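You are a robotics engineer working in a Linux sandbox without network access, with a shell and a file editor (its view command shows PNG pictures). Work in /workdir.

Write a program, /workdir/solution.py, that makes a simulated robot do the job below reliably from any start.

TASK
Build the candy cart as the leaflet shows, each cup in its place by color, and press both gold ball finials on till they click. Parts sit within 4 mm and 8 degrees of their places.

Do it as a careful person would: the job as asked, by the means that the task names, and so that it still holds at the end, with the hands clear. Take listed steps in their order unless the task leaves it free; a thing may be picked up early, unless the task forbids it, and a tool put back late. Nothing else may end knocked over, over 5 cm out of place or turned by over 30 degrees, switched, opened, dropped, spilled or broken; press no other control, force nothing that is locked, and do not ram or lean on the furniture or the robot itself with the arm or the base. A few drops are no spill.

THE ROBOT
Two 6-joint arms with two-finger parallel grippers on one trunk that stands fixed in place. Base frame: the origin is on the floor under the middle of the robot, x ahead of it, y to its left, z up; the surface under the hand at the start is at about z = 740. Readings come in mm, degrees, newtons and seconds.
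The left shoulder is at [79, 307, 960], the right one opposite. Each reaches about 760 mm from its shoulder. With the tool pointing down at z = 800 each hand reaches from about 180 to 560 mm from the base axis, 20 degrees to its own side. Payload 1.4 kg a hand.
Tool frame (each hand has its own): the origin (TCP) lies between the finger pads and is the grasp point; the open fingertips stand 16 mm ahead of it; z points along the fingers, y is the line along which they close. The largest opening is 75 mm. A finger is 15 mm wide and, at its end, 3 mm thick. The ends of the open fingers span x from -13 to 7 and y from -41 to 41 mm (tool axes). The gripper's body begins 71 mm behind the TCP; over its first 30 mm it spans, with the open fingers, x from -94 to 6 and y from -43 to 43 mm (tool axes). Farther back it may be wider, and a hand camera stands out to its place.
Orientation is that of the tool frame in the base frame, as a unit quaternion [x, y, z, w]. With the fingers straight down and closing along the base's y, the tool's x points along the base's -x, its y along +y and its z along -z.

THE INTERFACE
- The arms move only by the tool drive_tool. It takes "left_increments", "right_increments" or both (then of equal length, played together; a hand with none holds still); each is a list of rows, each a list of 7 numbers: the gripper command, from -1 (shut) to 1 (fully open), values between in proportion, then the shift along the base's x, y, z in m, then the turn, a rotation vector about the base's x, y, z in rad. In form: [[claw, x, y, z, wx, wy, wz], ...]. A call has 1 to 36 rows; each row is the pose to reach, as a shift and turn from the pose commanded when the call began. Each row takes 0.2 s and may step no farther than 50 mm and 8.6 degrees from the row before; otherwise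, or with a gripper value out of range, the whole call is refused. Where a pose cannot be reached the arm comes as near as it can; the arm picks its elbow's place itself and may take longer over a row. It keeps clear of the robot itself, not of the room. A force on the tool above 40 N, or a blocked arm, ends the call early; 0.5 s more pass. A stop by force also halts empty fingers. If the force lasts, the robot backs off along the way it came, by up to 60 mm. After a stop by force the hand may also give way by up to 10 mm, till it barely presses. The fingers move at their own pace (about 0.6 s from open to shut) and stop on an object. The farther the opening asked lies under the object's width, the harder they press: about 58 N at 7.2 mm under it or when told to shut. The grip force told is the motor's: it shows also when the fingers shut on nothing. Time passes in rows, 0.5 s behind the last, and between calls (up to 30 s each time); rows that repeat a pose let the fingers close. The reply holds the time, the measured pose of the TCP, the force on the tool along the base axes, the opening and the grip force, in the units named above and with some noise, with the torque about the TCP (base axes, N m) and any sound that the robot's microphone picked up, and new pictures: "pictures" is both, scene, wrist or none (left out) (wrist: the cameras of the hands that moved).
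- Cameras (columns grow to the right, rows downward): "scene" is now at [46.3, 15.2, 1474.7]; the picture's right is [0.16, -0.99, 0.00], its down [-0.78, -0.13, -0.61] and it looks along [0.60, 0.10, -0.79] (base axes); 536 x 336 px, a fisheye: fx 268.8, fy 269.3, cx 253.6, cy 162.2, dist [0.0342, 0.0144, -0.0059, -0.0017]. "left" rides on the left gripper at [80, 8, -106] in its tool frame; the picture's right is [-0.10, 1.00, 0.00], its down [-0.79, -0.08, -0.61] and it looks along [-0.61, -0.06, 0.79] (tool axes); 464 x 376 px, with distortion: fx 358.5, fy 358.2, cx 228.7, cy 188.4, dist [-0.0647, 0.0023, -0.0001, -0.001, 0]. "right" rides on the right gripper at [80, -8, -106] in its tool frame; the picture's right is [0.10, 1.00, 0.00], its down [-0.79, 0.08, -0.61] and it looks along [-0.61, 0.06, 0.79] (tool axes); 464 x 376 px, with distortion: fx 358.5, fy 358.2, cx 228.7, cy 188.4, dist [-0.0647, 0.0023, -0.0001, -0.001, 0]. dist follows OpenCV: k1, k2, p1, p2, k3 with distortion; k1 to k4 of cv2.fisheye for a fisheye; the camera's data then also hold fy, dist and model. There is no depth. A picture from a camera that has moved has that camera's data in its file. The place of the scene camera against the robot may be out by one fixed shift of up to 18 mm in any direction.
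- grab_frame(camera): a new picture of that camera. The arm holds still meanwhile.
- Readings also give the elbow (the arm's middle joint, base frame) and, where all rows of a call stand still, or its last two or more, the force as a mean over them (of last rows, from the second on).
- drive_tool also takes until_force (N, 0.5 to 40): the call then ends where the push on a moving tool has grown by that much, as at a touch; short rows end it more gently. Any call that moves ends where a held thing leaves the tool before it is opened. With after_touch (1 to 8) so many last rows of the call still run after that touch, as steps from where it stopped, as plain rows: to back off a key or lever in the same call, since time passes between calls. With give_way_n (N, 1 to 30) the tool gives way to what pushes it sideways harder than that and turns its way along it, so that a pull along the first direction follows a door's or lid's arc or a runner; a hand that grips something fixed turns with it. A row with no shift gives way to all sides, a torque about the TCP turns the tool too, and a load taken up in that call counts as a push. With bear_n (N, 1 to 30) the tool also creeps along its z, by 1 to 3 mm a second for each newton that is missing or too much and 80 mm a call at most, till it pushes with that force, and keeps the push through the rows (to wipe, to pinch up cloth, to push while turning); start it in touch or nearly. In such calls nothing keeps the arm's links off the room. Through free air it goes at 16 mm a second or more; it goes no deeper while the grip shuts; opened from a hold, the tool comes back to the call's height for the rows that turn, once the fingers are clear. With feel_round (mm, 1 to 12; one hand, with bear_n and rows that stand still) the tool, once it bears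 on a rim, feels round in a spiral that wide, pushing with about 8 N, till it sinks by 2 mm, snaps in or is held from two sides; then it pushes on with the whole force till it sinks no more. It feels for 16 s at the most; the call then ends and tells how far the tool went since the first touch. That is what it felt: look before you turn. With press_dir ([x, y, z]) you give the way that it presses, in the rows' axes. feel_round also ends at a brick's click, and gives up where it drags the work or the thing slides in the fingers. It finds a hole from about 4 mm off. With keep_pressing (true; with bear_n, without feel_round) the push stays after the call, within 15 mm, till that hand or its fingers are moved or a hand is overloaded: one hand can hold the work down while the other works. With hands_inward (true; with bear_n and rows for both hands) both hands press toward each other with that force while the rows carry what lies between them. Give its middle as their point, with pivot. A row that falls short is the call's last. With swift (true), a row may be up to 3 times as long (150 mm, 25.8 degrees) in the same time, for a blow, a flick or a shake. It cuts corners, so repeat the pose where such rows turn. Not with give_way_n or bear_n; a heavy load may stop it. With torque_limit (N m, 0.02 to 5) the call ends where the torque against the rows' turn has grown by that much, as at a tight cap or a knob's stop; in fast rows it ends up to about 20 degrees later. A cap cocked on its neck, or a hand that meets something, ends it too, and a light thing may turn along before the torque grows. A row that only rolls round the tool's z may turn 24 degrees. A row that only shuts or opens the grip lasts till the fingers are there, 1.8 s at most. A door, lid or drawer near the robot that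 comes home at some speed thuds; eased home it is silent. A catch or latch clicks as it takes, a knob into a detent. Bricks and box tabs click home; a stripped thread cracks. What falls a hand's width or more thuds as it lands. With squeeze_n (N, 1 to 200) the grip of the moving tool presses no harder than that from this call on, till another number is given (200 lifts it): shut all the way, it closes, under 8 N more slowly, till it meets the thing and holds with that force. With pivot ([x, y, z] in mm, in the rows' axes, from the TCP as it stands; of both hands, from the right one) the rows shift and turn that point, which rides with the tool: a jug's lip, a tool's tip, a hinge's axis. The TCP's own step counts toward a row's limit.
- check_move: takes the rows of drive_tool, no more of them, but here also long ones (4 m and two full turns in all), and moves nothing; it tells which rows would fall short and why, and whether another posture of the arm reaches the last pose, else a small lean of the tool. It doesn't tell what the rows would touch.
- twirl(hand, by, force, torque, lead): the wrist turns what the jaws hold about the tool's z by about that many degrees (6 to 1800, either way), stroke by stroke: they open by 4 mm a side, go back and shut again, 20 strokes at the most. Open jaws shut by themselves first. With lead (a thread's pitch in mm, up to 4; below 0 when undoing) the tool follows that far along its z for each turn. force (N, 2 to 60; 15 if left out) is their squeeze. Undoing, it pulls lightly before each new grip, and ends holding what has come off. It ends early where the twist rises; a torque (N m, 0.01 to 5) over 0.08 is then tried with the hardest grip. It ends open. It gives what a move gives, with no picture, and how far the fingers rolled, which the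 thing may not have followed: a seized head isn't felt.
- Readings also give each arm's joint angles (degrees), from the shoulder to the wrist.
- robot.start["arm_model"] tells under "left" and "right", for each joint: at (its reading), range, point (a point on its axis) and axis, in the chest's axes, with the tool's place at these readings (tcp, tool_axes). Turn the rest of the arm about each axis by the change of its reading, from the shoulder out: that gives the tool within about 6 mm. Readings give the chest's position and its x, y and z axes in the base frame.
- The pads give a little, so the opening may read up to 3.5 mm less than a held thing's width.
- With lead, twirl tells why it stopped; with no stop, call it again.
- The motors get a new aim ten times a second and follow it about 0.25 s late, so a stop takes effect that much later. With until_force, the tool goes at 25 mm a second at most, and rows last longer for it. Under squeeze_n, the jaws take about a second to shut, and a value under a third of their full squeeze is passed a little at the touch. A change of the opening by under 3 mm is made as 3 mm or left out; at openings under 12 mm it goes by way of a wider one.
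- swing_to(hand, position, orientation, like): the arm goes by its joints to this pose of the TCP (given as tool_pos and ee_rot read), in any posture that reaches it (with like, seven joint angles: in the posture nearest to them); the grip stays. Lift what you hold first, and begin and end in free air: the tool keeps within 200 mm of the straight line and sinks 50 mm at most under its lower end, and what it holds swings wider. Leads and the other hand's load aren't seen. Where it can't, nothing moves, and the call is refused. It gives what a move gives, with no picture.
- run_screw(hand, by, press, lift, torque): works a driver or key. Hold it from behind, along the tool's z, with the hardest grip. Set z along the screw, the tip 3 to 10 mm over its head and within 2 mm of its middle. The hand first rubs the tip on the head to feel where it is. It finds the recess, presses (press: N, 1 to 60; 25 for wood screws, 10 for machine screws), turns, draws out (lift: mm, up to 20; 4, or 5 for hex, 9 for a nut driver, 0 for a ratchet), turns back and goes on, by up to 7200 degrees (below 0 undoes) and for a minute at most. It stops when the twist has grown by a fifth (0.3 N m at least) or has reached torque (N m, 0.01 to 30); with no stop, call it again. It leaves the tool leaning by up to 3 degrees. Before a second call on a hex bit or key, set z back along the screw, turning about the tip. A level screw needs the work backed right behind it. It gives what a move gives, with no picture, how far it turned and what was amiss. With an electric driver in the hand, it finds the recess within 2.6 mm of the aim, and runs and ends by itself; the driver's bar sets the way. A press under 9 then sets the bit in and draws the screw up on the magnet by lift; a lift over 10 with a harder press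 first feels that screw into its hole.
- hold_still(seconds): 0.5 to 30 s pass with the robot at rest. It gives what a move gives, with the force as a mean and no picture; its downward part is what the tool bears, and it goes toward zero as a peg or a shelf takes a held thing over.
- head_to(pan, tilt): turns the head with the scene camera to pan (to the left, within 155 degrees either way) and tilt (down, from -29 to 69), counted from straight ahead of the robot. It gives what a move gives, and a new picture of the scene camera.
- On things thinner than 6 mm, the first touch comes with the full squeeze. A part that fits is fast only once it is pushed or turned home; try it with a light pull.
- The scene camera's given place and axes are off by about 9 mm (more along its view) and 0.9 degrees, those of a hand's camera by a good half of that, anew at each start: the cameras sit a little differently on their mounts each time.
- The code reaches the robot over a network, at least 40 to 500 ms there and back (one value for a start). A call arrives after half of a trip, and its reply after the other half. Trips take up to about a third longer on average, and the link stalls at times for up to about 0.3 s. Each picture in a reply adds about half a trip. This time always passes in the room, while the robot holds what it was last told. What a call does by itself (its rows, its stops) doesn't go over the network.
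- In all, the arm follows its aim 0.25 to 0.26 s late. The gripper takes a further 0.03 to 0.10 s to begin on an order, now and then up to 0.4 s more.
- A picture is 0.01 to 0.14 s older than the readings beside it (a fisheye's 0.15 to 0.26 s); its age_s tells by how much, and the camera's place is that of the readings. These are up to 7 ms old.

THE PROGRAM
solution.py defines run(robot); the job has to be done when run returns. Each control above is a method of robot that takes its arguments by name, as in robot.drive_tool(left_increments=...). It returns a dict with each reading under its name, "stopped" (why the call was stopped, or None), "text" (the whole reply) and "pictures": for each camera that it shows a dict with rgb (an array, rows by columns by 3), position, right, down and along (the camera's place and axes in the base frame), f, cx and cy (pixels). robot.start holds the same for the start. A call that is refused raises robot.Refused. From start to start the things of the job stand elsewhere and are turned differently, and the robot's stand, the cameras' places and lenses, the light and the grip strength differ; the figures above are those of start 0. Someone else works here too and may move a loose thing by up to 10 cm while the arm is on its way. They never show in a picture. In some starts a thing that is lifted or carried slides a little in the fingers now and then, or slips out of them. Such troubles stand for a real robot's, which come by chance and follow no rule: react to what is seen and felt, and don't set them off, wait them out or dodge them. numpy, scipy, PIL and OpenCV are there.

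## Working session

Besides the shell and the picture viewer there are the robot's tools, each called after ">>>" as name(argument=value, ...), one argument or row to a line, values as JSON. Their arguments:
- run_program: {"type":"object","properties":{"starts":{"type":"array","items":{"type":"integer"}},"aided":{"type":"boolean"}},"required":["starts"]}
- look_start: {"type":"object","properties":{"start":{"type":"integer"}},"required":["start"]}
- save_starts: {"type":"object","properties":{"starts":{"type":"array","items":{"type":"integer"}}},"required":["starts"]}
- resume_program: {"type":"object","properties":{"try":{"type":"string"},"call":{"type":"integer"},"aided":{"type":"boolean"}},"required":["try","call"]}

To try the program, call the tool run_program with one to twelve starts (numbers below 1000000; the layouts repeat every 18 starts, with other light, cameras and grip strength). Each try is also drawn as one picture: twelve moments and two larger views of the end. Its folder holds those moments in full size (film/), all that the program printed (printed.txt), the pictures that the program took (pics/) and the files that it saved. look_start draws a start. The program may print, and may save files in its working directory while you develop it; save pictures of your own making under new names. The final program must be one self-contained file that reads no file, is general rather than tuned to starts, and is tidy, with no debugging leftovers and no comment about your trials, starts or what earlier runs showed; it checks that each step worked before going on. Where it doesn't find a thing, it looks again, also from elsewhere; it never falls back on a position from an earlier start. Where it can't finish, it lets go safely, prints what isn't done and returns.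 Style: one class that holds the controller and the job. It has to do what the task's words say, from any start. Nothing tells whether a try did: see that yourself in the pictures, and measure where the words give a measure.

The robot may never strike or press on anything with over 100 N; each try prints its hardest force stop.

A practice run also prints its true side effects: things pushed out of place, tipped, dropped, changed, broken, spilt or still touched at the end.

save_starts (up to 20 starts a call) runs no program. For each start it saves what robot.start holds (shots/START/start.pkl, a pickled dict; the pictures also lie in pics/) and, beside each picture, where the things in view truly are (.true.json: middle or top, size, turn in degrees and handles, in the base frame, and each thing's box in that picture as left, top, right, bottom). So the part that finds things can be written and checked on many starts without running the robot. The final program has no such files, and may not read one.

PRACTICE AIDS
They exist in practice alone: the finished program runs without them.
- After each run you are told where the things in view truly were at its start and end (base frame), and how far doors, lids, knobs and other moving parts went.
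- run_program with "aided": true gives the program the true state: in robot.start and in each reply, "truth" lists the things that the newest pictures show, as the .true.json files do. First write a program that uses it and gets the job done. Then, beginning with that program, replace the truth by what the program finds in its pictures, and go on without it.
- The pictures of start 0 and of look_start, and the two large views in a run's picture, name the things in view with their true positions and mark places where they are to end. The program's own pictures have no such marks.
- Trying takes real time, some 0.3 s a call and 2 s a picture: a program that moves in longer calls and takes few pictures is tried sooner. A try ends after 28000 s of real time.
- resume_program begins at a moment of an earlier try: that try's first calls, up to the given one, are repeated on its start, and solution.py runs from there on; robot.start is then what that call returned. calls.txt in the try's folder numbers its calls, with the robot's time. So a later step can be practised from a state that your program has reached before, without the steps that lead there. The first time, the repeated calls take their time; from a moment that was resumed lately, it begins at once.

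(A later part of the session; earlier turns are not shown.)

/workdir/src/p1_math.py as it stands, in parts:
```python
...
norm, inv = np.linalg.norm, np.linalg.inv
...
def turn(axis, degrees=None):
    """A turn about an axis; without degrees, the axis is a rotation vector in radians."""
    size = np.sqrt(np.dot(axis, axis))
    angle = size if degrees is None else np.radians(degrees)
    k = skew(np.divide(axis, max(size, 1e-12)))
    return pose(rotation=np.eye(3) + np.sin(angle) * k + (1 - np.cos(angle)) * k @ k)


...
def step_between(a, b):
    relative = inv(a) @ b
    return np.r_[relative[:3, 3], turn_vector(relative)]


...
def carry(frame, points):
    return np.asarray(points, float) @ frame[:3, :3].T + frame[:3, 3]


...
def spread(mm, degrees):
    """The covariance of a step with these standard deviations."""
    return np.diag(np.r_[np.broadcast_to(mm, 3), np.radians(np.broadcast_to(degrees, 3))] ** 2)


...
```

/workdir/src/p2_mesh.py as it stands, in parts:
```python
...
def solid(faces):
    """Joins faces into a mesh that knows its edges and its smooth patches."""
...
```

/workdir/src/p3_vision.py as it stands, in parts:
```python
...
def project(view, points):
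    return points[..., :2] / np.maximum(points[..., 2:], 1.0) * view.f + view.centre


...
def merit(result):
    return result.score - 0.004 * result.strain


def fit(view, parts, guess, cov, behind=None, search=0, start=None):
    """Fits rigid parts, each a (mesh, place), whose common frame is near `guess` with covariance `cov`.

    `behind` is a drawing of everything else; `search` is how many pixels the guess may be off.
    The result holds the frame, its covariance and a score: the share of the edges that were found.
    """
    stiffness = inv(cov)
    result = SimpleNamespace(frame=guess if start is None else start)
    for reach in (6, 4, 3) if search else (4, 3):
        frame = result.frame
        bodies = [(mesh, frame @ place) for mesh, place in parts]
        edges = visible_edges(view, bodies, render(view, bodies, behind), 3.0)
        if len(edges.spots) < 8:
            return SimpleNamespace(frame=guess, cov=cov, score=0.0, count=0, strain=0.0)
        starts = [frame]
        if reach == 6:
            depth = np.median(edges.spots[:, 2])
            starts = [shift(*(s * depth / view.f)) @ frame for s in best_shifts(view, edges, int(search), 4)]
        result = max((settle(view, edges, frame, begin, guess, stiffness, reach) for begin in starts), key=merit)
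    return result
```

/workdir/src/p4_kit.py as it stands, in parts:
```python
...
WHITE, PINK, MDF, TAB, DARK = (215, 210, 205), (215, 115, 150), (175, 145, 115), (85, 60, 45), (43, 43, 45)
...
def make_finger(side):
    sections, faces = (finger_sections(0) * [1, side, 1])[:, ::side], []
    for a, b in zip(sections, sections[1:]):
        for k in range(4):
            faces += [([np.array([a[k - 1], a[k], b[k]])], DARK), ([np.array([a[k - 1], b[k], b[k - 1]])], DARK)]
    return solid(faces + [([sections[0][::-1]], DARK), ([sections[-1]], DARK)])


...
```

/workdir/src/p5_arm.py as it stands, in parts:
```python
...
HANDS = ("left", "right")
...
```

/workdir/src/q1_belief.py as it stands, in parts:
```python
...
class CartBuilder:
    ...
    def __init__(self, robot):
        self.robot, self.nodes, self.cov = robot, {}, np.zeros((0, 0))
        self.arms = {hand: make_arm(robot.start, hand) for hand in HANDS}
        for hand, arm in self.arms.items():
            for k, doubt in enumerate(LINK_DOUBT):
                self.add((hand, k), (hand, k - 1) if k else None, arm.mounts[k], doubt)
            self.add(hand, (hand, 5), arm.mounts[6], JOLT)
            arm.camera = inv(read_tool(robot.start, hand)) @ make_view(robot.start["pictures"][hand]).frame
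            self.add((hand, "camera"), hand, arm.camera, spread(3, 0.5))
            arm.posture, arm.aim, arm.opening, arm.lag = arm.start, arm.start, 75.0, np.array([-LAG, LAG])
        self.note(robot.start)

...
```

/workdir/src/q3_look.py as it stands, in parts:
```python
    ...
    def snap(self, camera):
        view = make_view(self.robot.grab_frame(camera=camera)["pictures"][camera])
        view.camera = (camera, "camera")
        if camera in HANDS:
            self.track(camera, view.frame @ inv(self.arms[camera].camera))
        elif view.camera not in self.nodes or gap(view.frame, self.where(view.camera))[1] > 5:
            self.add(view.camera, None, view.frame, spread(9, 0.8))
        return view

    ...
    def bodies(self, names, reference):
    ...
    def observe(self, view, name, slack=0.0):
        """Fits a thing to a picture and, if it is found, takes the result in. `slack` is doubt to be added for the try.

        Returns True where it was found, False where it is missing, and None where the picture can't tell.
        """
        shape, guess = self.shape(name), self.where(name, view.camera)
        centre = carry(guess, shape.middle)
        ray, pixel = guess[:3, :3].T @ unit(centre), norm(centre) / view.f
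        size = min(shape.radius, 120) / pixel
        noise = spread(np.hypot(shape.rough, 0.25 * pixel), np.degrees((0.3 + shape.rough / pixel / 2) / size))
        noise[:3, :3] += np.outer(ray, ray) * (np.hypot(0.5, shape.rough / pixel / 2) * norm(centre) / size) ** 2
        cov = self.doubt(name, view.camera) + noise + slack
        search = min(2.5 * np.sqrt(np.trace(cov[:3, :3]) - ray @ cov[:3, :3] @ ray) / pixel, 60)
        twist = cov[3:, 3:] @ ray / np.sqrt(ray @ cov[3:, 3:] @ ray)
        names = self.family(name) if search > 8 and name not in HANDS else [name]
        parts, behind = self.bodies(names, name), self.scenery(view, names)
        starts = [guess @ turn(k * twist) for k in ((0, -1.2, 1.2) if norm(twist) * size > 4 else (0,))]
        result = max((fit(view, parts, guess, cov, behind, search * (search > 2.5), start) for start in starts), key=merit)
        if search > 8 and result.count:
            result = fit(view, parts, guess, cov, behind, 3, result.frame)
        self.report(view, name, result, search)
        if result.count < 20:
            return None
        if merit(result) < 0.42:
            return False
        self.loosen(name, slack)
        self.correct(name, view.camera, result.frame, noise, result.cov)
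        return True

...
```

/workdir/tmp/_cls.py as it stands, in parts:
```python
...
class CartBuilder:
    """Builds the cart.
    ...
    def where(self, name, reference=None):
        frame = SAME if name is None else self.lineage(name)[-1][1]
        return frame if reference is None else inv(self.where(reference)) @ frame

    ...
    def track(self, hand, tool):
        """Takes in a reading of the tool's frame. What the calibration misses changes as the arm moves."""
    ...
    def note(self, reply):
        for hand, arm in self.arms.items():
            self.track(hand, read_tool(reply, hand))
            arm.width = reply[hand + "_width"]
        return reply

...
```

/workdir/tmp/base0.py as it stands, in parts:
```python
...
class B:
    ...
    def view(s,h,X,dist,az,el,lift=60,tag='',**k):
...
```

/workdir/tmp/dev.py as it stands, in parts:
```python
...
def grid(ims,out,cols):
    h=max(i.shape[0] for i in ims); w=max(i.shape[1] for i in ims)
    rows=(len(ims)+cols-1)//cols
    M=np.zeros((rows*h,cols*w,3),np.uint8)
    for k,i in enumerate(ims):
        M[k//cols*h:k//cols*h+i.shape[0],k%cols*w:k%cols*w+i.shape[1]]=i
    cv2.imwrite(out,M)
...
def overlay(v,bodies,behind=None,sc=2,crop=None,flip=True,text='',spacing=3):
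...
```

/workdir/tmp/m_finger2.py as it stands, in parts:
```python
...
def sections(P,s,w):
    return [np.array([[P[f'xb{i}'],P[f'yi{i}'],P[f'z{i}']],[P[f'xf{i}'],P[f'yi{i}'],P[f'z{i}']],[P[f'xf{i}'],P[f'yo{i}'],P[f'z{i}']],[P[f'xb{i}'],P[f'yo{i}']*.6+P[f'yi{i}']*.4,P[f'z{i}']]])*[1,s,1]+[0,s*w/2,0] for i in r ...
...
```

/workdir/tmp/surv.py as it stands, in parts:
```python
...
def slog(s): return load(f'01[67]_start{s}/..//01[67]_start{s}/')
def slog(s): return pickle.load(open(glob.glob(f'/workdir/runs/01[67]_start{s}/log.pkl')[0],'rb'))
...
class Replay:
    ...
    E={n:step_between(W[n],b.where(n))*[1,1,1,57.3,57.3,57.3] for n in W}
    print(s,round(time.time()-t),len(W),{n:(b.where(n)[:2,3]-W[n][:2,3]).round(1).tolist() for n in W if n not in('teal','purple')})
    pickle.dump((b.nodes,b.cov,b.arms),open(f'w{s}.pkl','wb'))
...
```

View /workdir/tmp/a.png

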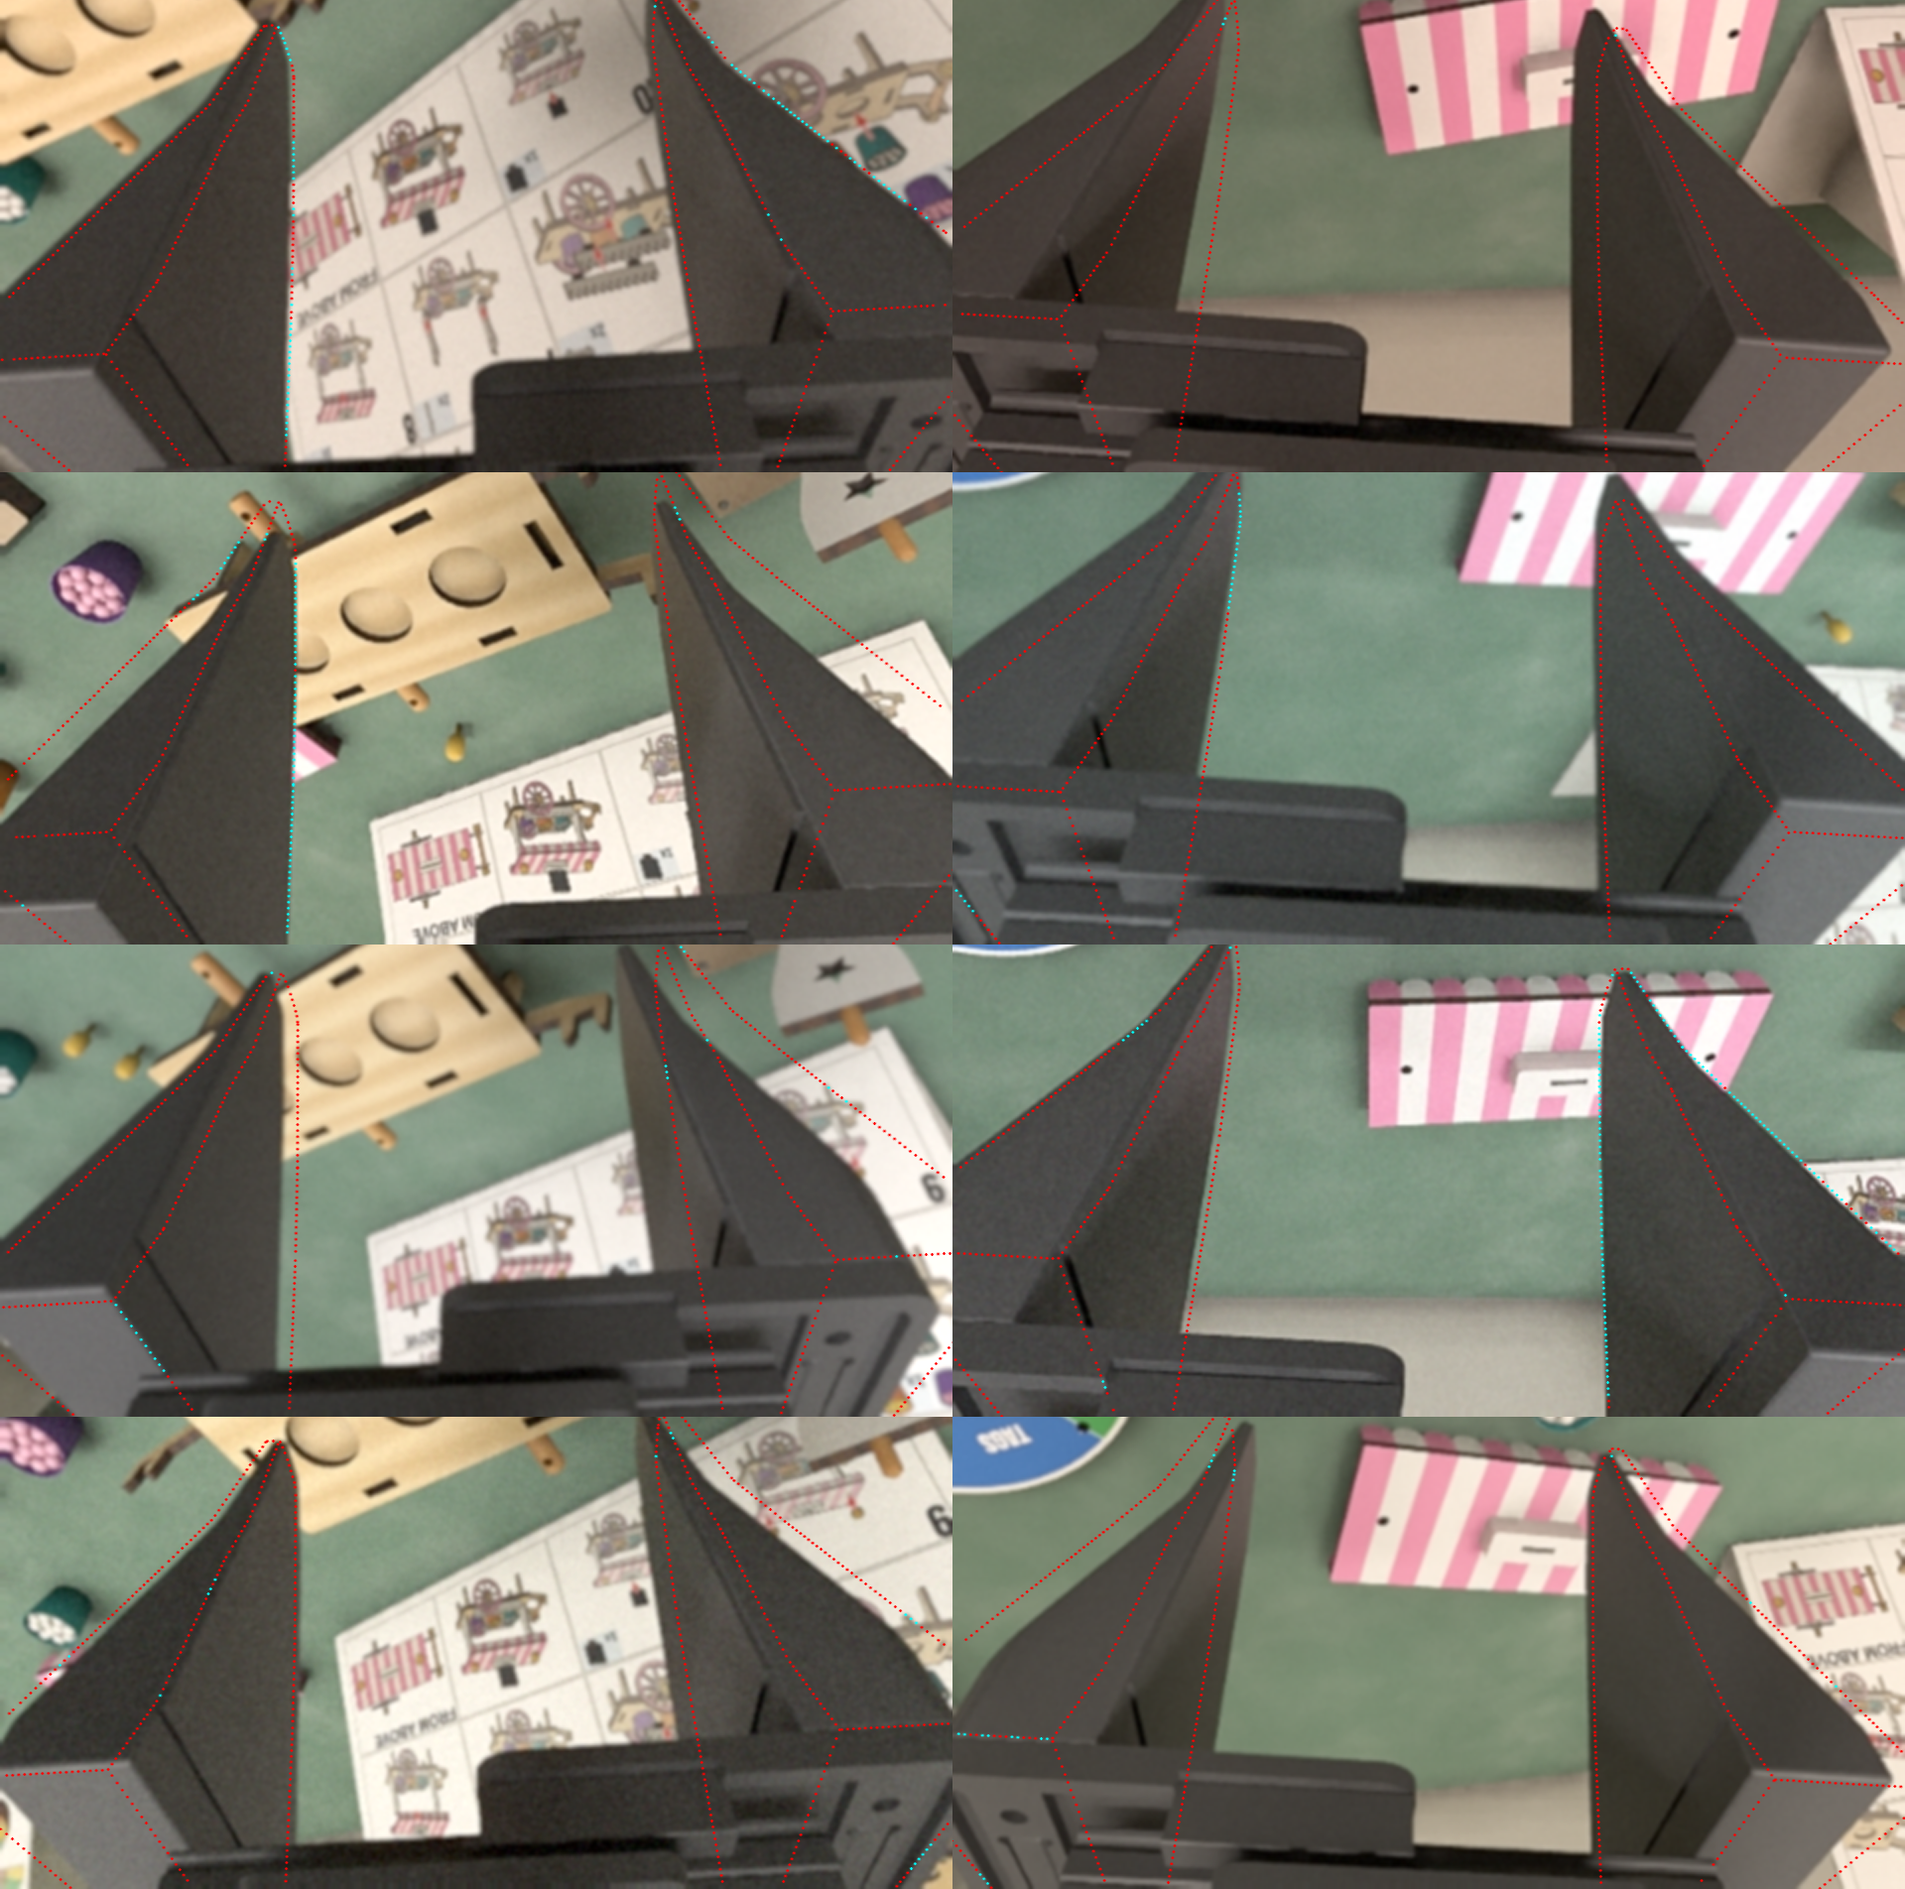

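```bash
cd /workdir/tmp && python3 - <<'E'
import re
p='/workdir/src/p3_vision.py'; s=open(p).read()
s=s.replace("""    for reach in (6, 4, 3) if search else (4, 3):
""","""    for k, reach in enumerate([12] * (search > 15) + [6] * (search > 0) + [4, 3]):
""").replace("        if reach == 6:\n","        if search and not k:\n")
open(p,'w').write(s)
p='/workdir/src/p4_kit.py'; s=open(p).read()
s=s.replace("""    return solid(faces + [([sections[0][::-1]], DARK), ([sections[-1]], DARK)])
""","""    mesh = solid(faces + [([sections[0][::-1]], DARK), ([sections[-1]], DARK)])
    mesh.smooth[:], mesh.patches[:] = True, 0
    return mesh
""")
open(p,'w').write(s)
p='/workdir/src/q3_look.py'; s=open(p).read()
s=s.replace("""            self.track(camera, view.frame @ inv(self.arms[camera].camera))
""","""            self.track(camera, view.frame @ inv(self.arms[camera].camera))
            view.valid[int(project(view, carry(self.where(camera, view.camera), SLIDER))[1]):] = False
""")
open(p,'w').write(s)
p='/workdir/src/p4_kit.py'; s=open(p).read()
s+="SLIDER = (8, 0, -53)\n"
open(p,'w').write(s)
E
cat > t.py <<'E'
from surv import *
ims=[]
for s in range(18):
    st,log=slog(s); R=Replay(st,log); out={'left':[],'right':[]}
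    for R.k in range(1,12):
        b=CartBuilder(R); sc=[]
        b.report=lambda v,n,r,se: sc.append(r.score)
        r=log[R.k]; b.note(r); c=list(r['pictures'])[0]; v=b.snap(c); v.cam=c
        ok=b.observe(v,c)
        out[c].append(np.r_[step_between(b.arms[c].camera,b.nodes[c,'camera'].frame)*[1,1,1,57.3,57.3,57.3],sc[0]])
        if s in(0,3,7,11) and R.k in(2,7):
            v=b.snap(c); im=overlay(v,b.bodies([c],v.camera),sc=1,flip=False); im[~v.valid]//=3
            ims.append(im[130:])
    for c,o in out.items():
        o=np.array(o); print(s,c[0],np.median(o,0)[:6].round(1),'dev',np.abs(o-np.median(o,0)).max(0)[:6].round(1),o[:,6].round(2))
grid(ims,'a.png',2)
E
time python3 t.py
```

```text
Traceback (most recent call last):
  File "/workdir/tmp/t.py", line 9, in <module>
    ok=b.observe(v,c)
  File "/workdir/tmp/_cls.py", line 219, in observe
    result = max((fit(view, parts, guess, cov, behind, search * (search > 2.5), start) for start in starts), key=merit)
  File "/workdir/tmp/_cls.py", line 219, in <genexpr>
    result = max((fit(view, parts, guess, cov, behind, search * (search > 2.5), start) for start in starts), key=merit)
                  ~~~^^^^^^^^^^^^^^^^^^^^^^^^^^^^^^^^^^^^^^^^^^^^^^^^^^^^^^^^^^^^^^^^^
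  File "/workdir/src/p3_vision.py", line 193, in fit
    for k, reach in enumerate([12] * (search > 15) + [6] * (search > 0) + [4, 3]):
                              ~~~~~^~~~~~~~~~~~~~~
TypeError: can't multiply sequence by non-int of type 'numpy.bool'

real	0m0.415s
user	0m0.603s
sys	0m0.024s
```

View /workdir/tmp/a.png

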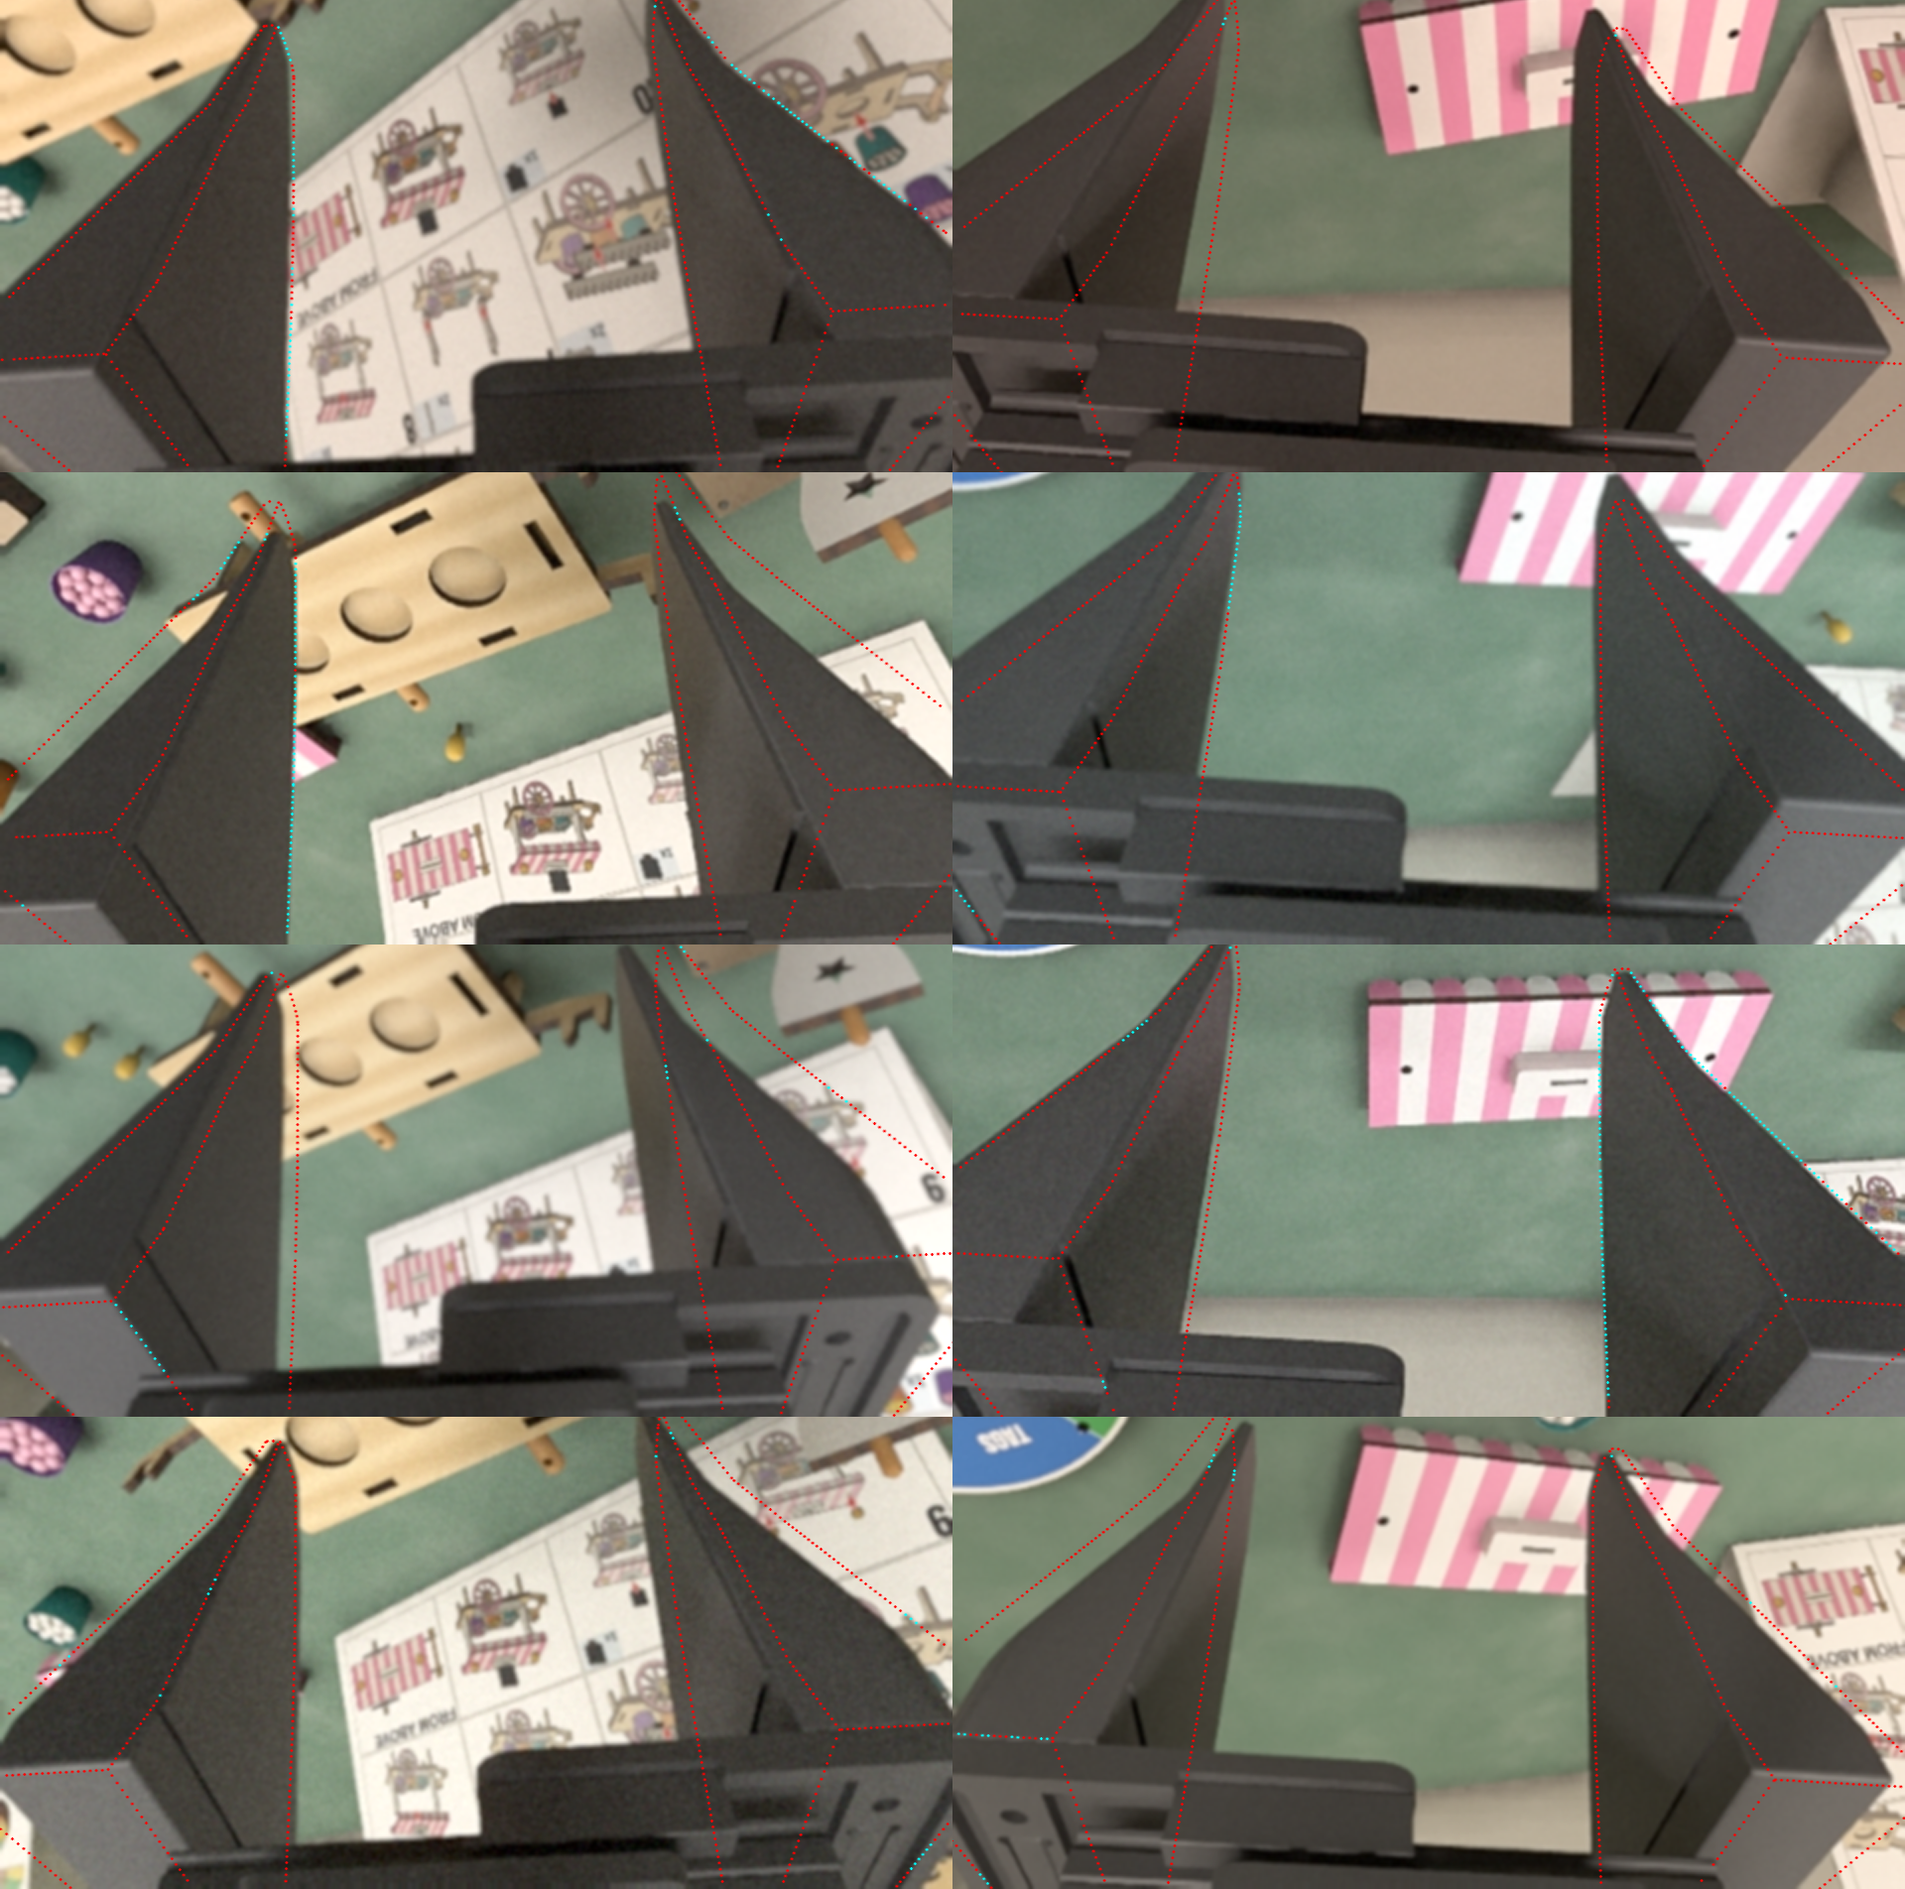

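```bash
cd /workdir/tmp && sed -i 's/enumerate(\[12\] \* (search > 15) + \[6\] \* (search > 0) + \[4, 3\])/enumerate((12, 6, 4, 3)[0 if search > 15 else 1 if search else 2:])/' ../src/p3_vision.py && time python3 t.py
```

```text
0 l [ 1.5  0.8 -1.7 -0.2 -0.1  0.1] dev [0.2 0.1 0.1 0.  0.1 0. ] [0.91 0.83 0.84 0.86 0.83]
0 r [ 3.9  5.  -4.1  0.   0.1 -0.6] dev [0.2 0.  0.  0.  0.1 0. ] [0.89 0.88 0.88 0.85 0.84 0.88]
1 l [ 5.8 -0.8 -1.1  0.1  0.3 -0.1] dev [0.1 0.1 0.1 0.  0.  0. ] [0.84 0.86 0.84 0.84 0.83]
1 r [ 3.3  0.9 -2.  -0.1  0.6  0.3] dev [0.2 0.1 0.1 0.  0.1 0. ] [0.88 0.88 0.9  0.88 0.81 0.79]
2 l [-0.1  8.7  4.5 -0.3 -0.   0.1] dev [0.1 0.1 0.  0.  0.1 0. ] [0.84 0.92 0.88 0.88 0.84]
2 r [ 0.1  0.5  8.6  0.  -0.1 -0.2] dev [0.2 0.1 0.1 0.  0.1 0. ] [0.82 0.84 0.8  0.83 0.77 0.8 ]
3 l [ 0.8 -5.  -1.8  0.5 -0.2 -0.3] dev [0.2 0.  0.1 0.  0.1 0. ] [0.84 0.84 0.85 0.87 0.91]
3 r [ 0.3  6.1 -3.2  0.1  0.1 -0.2] dev [0.2 0.  0.1 0.  0.1 0. ] [0.85 0.9  0.9  0.81 0.74 0.89]
4 l [ 7.  -1.6 -3.   0.4  0.4 -0.3] dev [0.1 0.  0.1 0.  0.  0. ] [0.77 0.84 0.88 0.9  0.82]
4 r [ 1.5  3.9  9.2 -0.1  0.1 -0.2] dev [0.2 0.1 0.1 0.  0.1 0. ] [0.87 0.86 0.87 0.87 0.68 0.82]
5 l [ 2.4 -3.6 -0.2  0.1 -0.  -0.1] dev [0.4 0.  0.1 0.  0.1 0.1] [0.84 0.82 0.88 0.88 0.82]
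5 r [ 1.4  3.   3.2 -0.5  0.1 -0.2] dev [0.2 0.1 0.  0.  0.1 0. ] [0.87 0.9  0.89 0.84 0.81 0.91]
6 l [ 3.5 -2.2 -7.9  0.7  0.  -0.2] dev [0.1 0.  0.1 0.  0.  0. ] [0.84 0.89 0.87 0.87 0.89]
6 r [-3.6  1.7 12.1 -0.3 -0.2 -0.1] dev [0.1 0.1 0.1 0.  0.  0. ] [0.87 0.9  0.9  0.86 0.83 0.84]
7 l [  5.3   0.3 -11.   -0.1   0.2  -0.2] dev [0.1 0.1 0.2 0.  0.1 0.1] [0.75 0.82 0.81 0.84 0.84]
7 r [ 0.3 -0.6  2.6  0.   0.  -0.2] dev [0.2 0.1 0.  0.  0.1 0. ] [0.88 0.91 0.91 0.83 0.82 0.9 ]
8 l [-2.8  2.2  1.  -0.  -0.3 -0. ] dev [0.1 0.1 0.1 0.  0.1 0. ] [0.82 0.87 0.8  0.88 0.8 ]
8 r [ 0.4 -1.9 -0.4  0.2  0.  -0. ] dev [0.1 0.  0.1 0.  0.1 0. ] [0.88 0.92 0.88 0.84 0.77 0.9 ]
9 l [-0.3  0.6 -0.4  0.  -0.  -0.1] dev [3.8 3.4 0.5 1.2 1.4 0.5] [0.83 0.91 0.8  0.89 0.63]
9 r [-0.3  2.   4.5 -0.2  0.1 -0.4] dev [0.1 0.  0.  0.  0.  0. ] [0.81 0.87 0.85 0.85 0.76 0.83]
10 l [ 3.2  2.2  1.1 -0.3  0.3 -0.2] dev [0.2 0.1 0.1 0.  0.1 0. ] [0.78 0.88 0.85 0.85 0.84]
10 r [-1.  -0.5  7.5  0.2  0.2 -0.1] dev [0.3 0.1 0.1 0.  0.1 0. ] [0.83 0.86 0.89 0.84 0.78 0.86]
11 l [ 1.3  0.9 -9.9 -0.1  0.1  0.2] dev [0.2 0.1 0.1 0.  0.1 0.1] [0.77 0.83 0.84 0.81 0.83]
11 r [ -1.7   0.4 -11.3   0.2   0.1  -0.1] dev [0.3 0.1 0.1 0.  0.1 0. ] [0.88 0.87 0.84 0.86 0.79 0.84]
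12 l [ 4.9  0.4 -5.1  0.1  0.  -0.2] dev [0.1 0.  0.  0.  0.  0. ] [0.8  0.82 0.83 0.86 0.81]
12 r [2.5 2.6 7.4 0.  0.2 0.1] dev [0.4 0.1 0.1 0.1 0.2 0. ] [0.79 0.84 0.86 0.75 0.65 0.72]
13 l [-1.  -4.7 -9.2  0.2  0.1  0. ] dev [0.1 0.  0.  0.  0.  0. ] [0.84 0.86 0.89 0.91 0.88]
13 r [-0.5 -1.7 -1.3  0.2 -0.1 -0.2] dev [0.3 0.1 0.1 0.1 0.1 0. ] [0.89 0.91 0.89 0.87 0.87 0.83]
14 l [ -0.2   2.6 -10.2   0.   -0.1  -0. ] dev [0.2 0.1 0.1 0.  0.1 0. ] [0.88 0.84 0.86 0.85 0.8 ]
14 r [ 5.9  1.7  1.6 -0.3  0.3  0.1] dev [1.  0.1 0.3 0.  0.4 0.1] [0.92 0.85 0.83 0.84 0.62 0.87]
15 l [-1.1  2.6 -1.7 -0.3 -0.3 -0. ] dev [0.3 0.1 0.1 0.  0.1 0.1] [0.84 0.86 0.84 0.87 0.88]
15 r [-0.8  5.5 -0.7 -0.2  0.  -0.1] dev [0.1 0.1 0.1 0.  0.  0. ] [0.92 0.88 0.92 0.9  0.8  0.83]
16 l [-0.6  3.5 -2.1  0.1 -0.1  0.1] dev [0.1 0.  0.1 0.  0.  0. ] [0.79 0.87 0.83 0.88 0.89]
16 r [-0.   3.2  5.9 -0.5  0.2  0.1] dev [0.2 0.1 0.1 0.  0.1 0. ] [0.83 0.81 0.83 0.8  0.73 0.82]
17 l [0.4 2.1 1.3 0.1 0.1 0.2] dev [0.1 0.  0.1 0.  0.  0. ] [0.85 0.86 0.87 0.91 0.86]
17 r [ 2.2  0.9  1.6 -0.4  0.2  0. ] dev [0.2 0.1 0.1 0.  0.1 0. ] [0.88 0.89 0.87 0.85 0.73 0.88]
real	0m20.116s
user	0m20.540s
sys	0m1.446s
```

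```bash
cd /workdir/tmp && python3 - <<'E'
p='/workdir/src/q1_belief.py'; s=open(p).read()
s=s.replace('arm.camera, spread(3, 0.5))','arm.camera, spread((3, 3, 6.5), 0.5))'); open(p,'w').write(s)
p='/workdir/src/q3_look.py'; s=open(p).read()
s=s.replace('if merit(result) < 0.42:','if merit(result) < (0.7 if name in HANDS else 0.42):'); open(p,'w').write(s)
s=open('surv.py').read()
s=s.replace("""    print(s,round(time.time()-t),len(W),{n:(b.where(n)[:2,3]-W[n][:2,3]).round(1).tolist() for n in W if n not in('teal','purple')})""",
"""    N=[n for n in W if n!='leaflet']; A=np.array([W[n][:2,3] for n in N]); B=np.array([b.where(n)[:2,3] for n in N])
    a,c=A-A.mean(0),B-B.mean(0); th=np.arctan2((a[:,0]*c[:,1]-a[:,1]*c[:,0]).sum(),(a*c).sum()); e=c-a@turn(Z,np.degrees(th))[:2,:2].T
    print(s,round(time.time()-t),len(W),'gauge',(B-A).mean(0).round(1),round(np.degrees(th),2),{n:round(float(x),1) for n,x in zip(N,norm(e,axis=1)) if x>1.3},'leaf',round(norm(b.where('leaflet')[:2,3]-W['leaflet'][:2,3])),'yaw',[round(E[n][5]-np.degrees(th),1).item() for n in('deck','canopy','stand','cradle')])""")
open('surv.py','w').write(s)
E
export OMP_NUM_THREADS=1 OPENBLAS_NUM_THREADS=1; (python3 surv.py 0 1 2 3 4 5 6 7 8 > o1.txt 2>&1 &) ; sleep 1; python3 surv.py 9 10 11 12 13 14 15 16 17 > o2.txt 2>&1; sleep 5; cat o1.txt o2.txt
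```

```text
0 5 13 gauge [1.1 1.7] -0.01 {'ball 2': 1.4} leaf 12 yaw [0.0, -0.3, 0.1, 0.1]
Traceback (most recent call last):
  File "/workdir/tmp/surv.py", line 32, in <module>
    st,log=slog(s); W=truth(st,log); R=Replay(st,log); b=CartBuilder(R); np.random.seed(s); populate(b,W); t=time.time(); ims=[]; views=[]
                      ~~~~~^^^^^^^^
  File "/workdir/tmp/surv.py", line 16, in truth
    lf=[t for t in G('leaflet') if abs(t['centre'][1])<350][0]; W['leaflet']=F(lf,740,-80,90)
       ~~~~~~~~~~~~~~~~~~~~~~~~~~~~~~~~~~~~~~~~~~~~~~~~~~~~^^^
IndexError: list index out of range
Traceback (most recent call last):
  File "/workdir/tmp/surv.py", line 32, in <module>
    st,log=slog(s); W=truth(st,log); R=Replay(st,log); b=CartBuilder(R); np.random.seed(s); populate(b,W); t=time.time(); ims=[]; views=[]
                      ~~~~~^^^^^^^^
  File "/workdir/tmp/surv.py", line 16, in truth
    lf=[t for t in G('leaflet') if abs(t['centre'][1])<350][0]; W['leaflet']=F(lf,740,-80,90)
       ~~~~~~~~~~~~~~~~~~~~~~~~~~~~~~~~~~~~~~~~~~~~~~~~~~~~^^^
IndexError: list index out of range
```

```bash
cd /workdir/tmp && cat > t.py <<'E'
from surv import *
for s in (0,1,2,9):
    st,log=slog(s); T={}
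    for r in [st]+log:
        for t in r.get('truth',[]): T[t['name'],tuple(np.round(np.array(t['centre'])/30))]=t
    print(s,[(t['name'],np.round(t['centre']).tolist(),t['yaw'],t['size']) for t in T.values() if not any(k in t['name'] for k in('cart','cup','gold','rail','canopy','chalk'))])
    print(sorted(set(k[0] for k in T)) if s==0 else '')
E
python3 t.py
```

```text
0 [('striped paper balloon', [430.0, 675.0, 813.0], -90.0, [100.0, 100.0, 132.0]), ('white bearing disc', [235.0, -695.0, 744.0], -90.0, [52.0, 52.0, 8.0]), ('leaflet', [620.0, 122.0, 873.0], -86.0, [420.0, 193.0, 265.0]), ('rainbow wheel', [390.0, -615.0, 754.0], -70.0, [176.0, 176.0, 28.0]), ('white balloon collar', [280.0, 695.0, 749.0], -90.0, [80.0, 80.0, 18.0])]
['candy chalkboard', 'cart handle', 'gold axle pin', 'gold ball finial', 'leaflet', 'orange candy cup', 'pink cart wheel', 'plywood cart deck', 'purple candy cup', 'rainbow wheel', 'striped canopy', 'striped paper balloon', 'teal candy cup', 'white balloon collar', 'white bearing disc', 'white cart upright', 'white scalloped rail']
1 []

2 [('white bearing disc', [385.0, -695.0, 744.0], -90.0, [52.0, 52.0, 8.0])]

9 [('white bearing disc', [385.0, -695.0, 744.0], -90.0, [52.0, 52.0, 8.0]), ('white balloon collar', [430.0, 695.0, 749.0], -90.0, [80.0, 80.0, 18.0])]
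```

```bash
cd /workdir/tmp && cat > t.py <<'E'
from surv import *
for s in range(18):
    st,log=slog(s); print(s,len(st.get('truth',[])),[len(r.get('truth',[])) for r in log], sum(t['name']=='leaflet' for r in [st]+log for t in r.get('truth',[])))
E
python3 t.py; ls ../runs | tr '\n' ' '
```

```text
0 16 [16, 16, 16, 16, 16, 16, 16, 16, 16, 16, 16, 16] 2
1 16 [16, 16, 16, 16, 16, 16, 16, 16, 16, 16, 16, 16] 0
2 16 [16, 16, 16, 16, 16, 16, 16, 16, 16, 16, 16, 16] 0
3 16 [16, 16, 16, 16, 16, 16, 16, 16, 16, 16, 16, 16] 0
4 16 [16, 16, 16, 16, 16, 16, 16, 16, 16, 16, 16, 16] 0
5 16 [16, 16, 16, 16, 16, 16, 16, 16, 16, 16, 16, 16] 0
6 16 [16, 16, 16, 16, 16, 16, 16, 16, 16, 16, 16, 16] 0
7 16 [16, 16, 16, 16, 16, 16, 16, 16, 16, 16, 16, 16] 0
8 16 [16, 16, 16, 16, 16, 16, 16, 16, 16, 16, 16, 16] 0
9 16 [16, 16, 16, 16, 16, 16, 16, 16, 16, 16, 16, 16] 0
10 16 [16, 16, 16, 16, 16, 16, 16, 16, 16, 16, 16, 16] 0
11 16 [16, 16, 16, 16, 16, 16, 16, 16, 16, 16, 16, 16] 0
12 16 [16, 16, 16, 16, 16, 16, 16, 16, 16, 16, 16, 16] 0
13 16 [16, 16, 16, 16, 16, 16, 16, 16, 16, 16, 16, 16] 0
14 16 [16, 16, 16, 16, 16, 16, 16, 16, 16, 16, 16, 16] 0
15 16 [16, 16, 16, 16, 16, 16, 16, 16, 16, 16, 16, 16] 0
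16 16 [16, 16, 16, 16, 16, 16, 16, 16, 16, 16, 16, 16] 0
17 16 [16, 16, 16, 16, 16, 16, 16, 16, 16, 16, 16, 16] 0
002_start1 003_start0 004_start0 005_start4 006_start4 007_start4 008_start4 009_start1 010_start1 011_start1 012_start1 013_start1 016_start0 016_start1 016_start2 016_start3 016_start4 016_start5 016_start6 016_start7 016_start8 017_start10 017_start11 017_start12 017_start13 017_start14 017_start15 017_start16 017_start17 017_start9 
```

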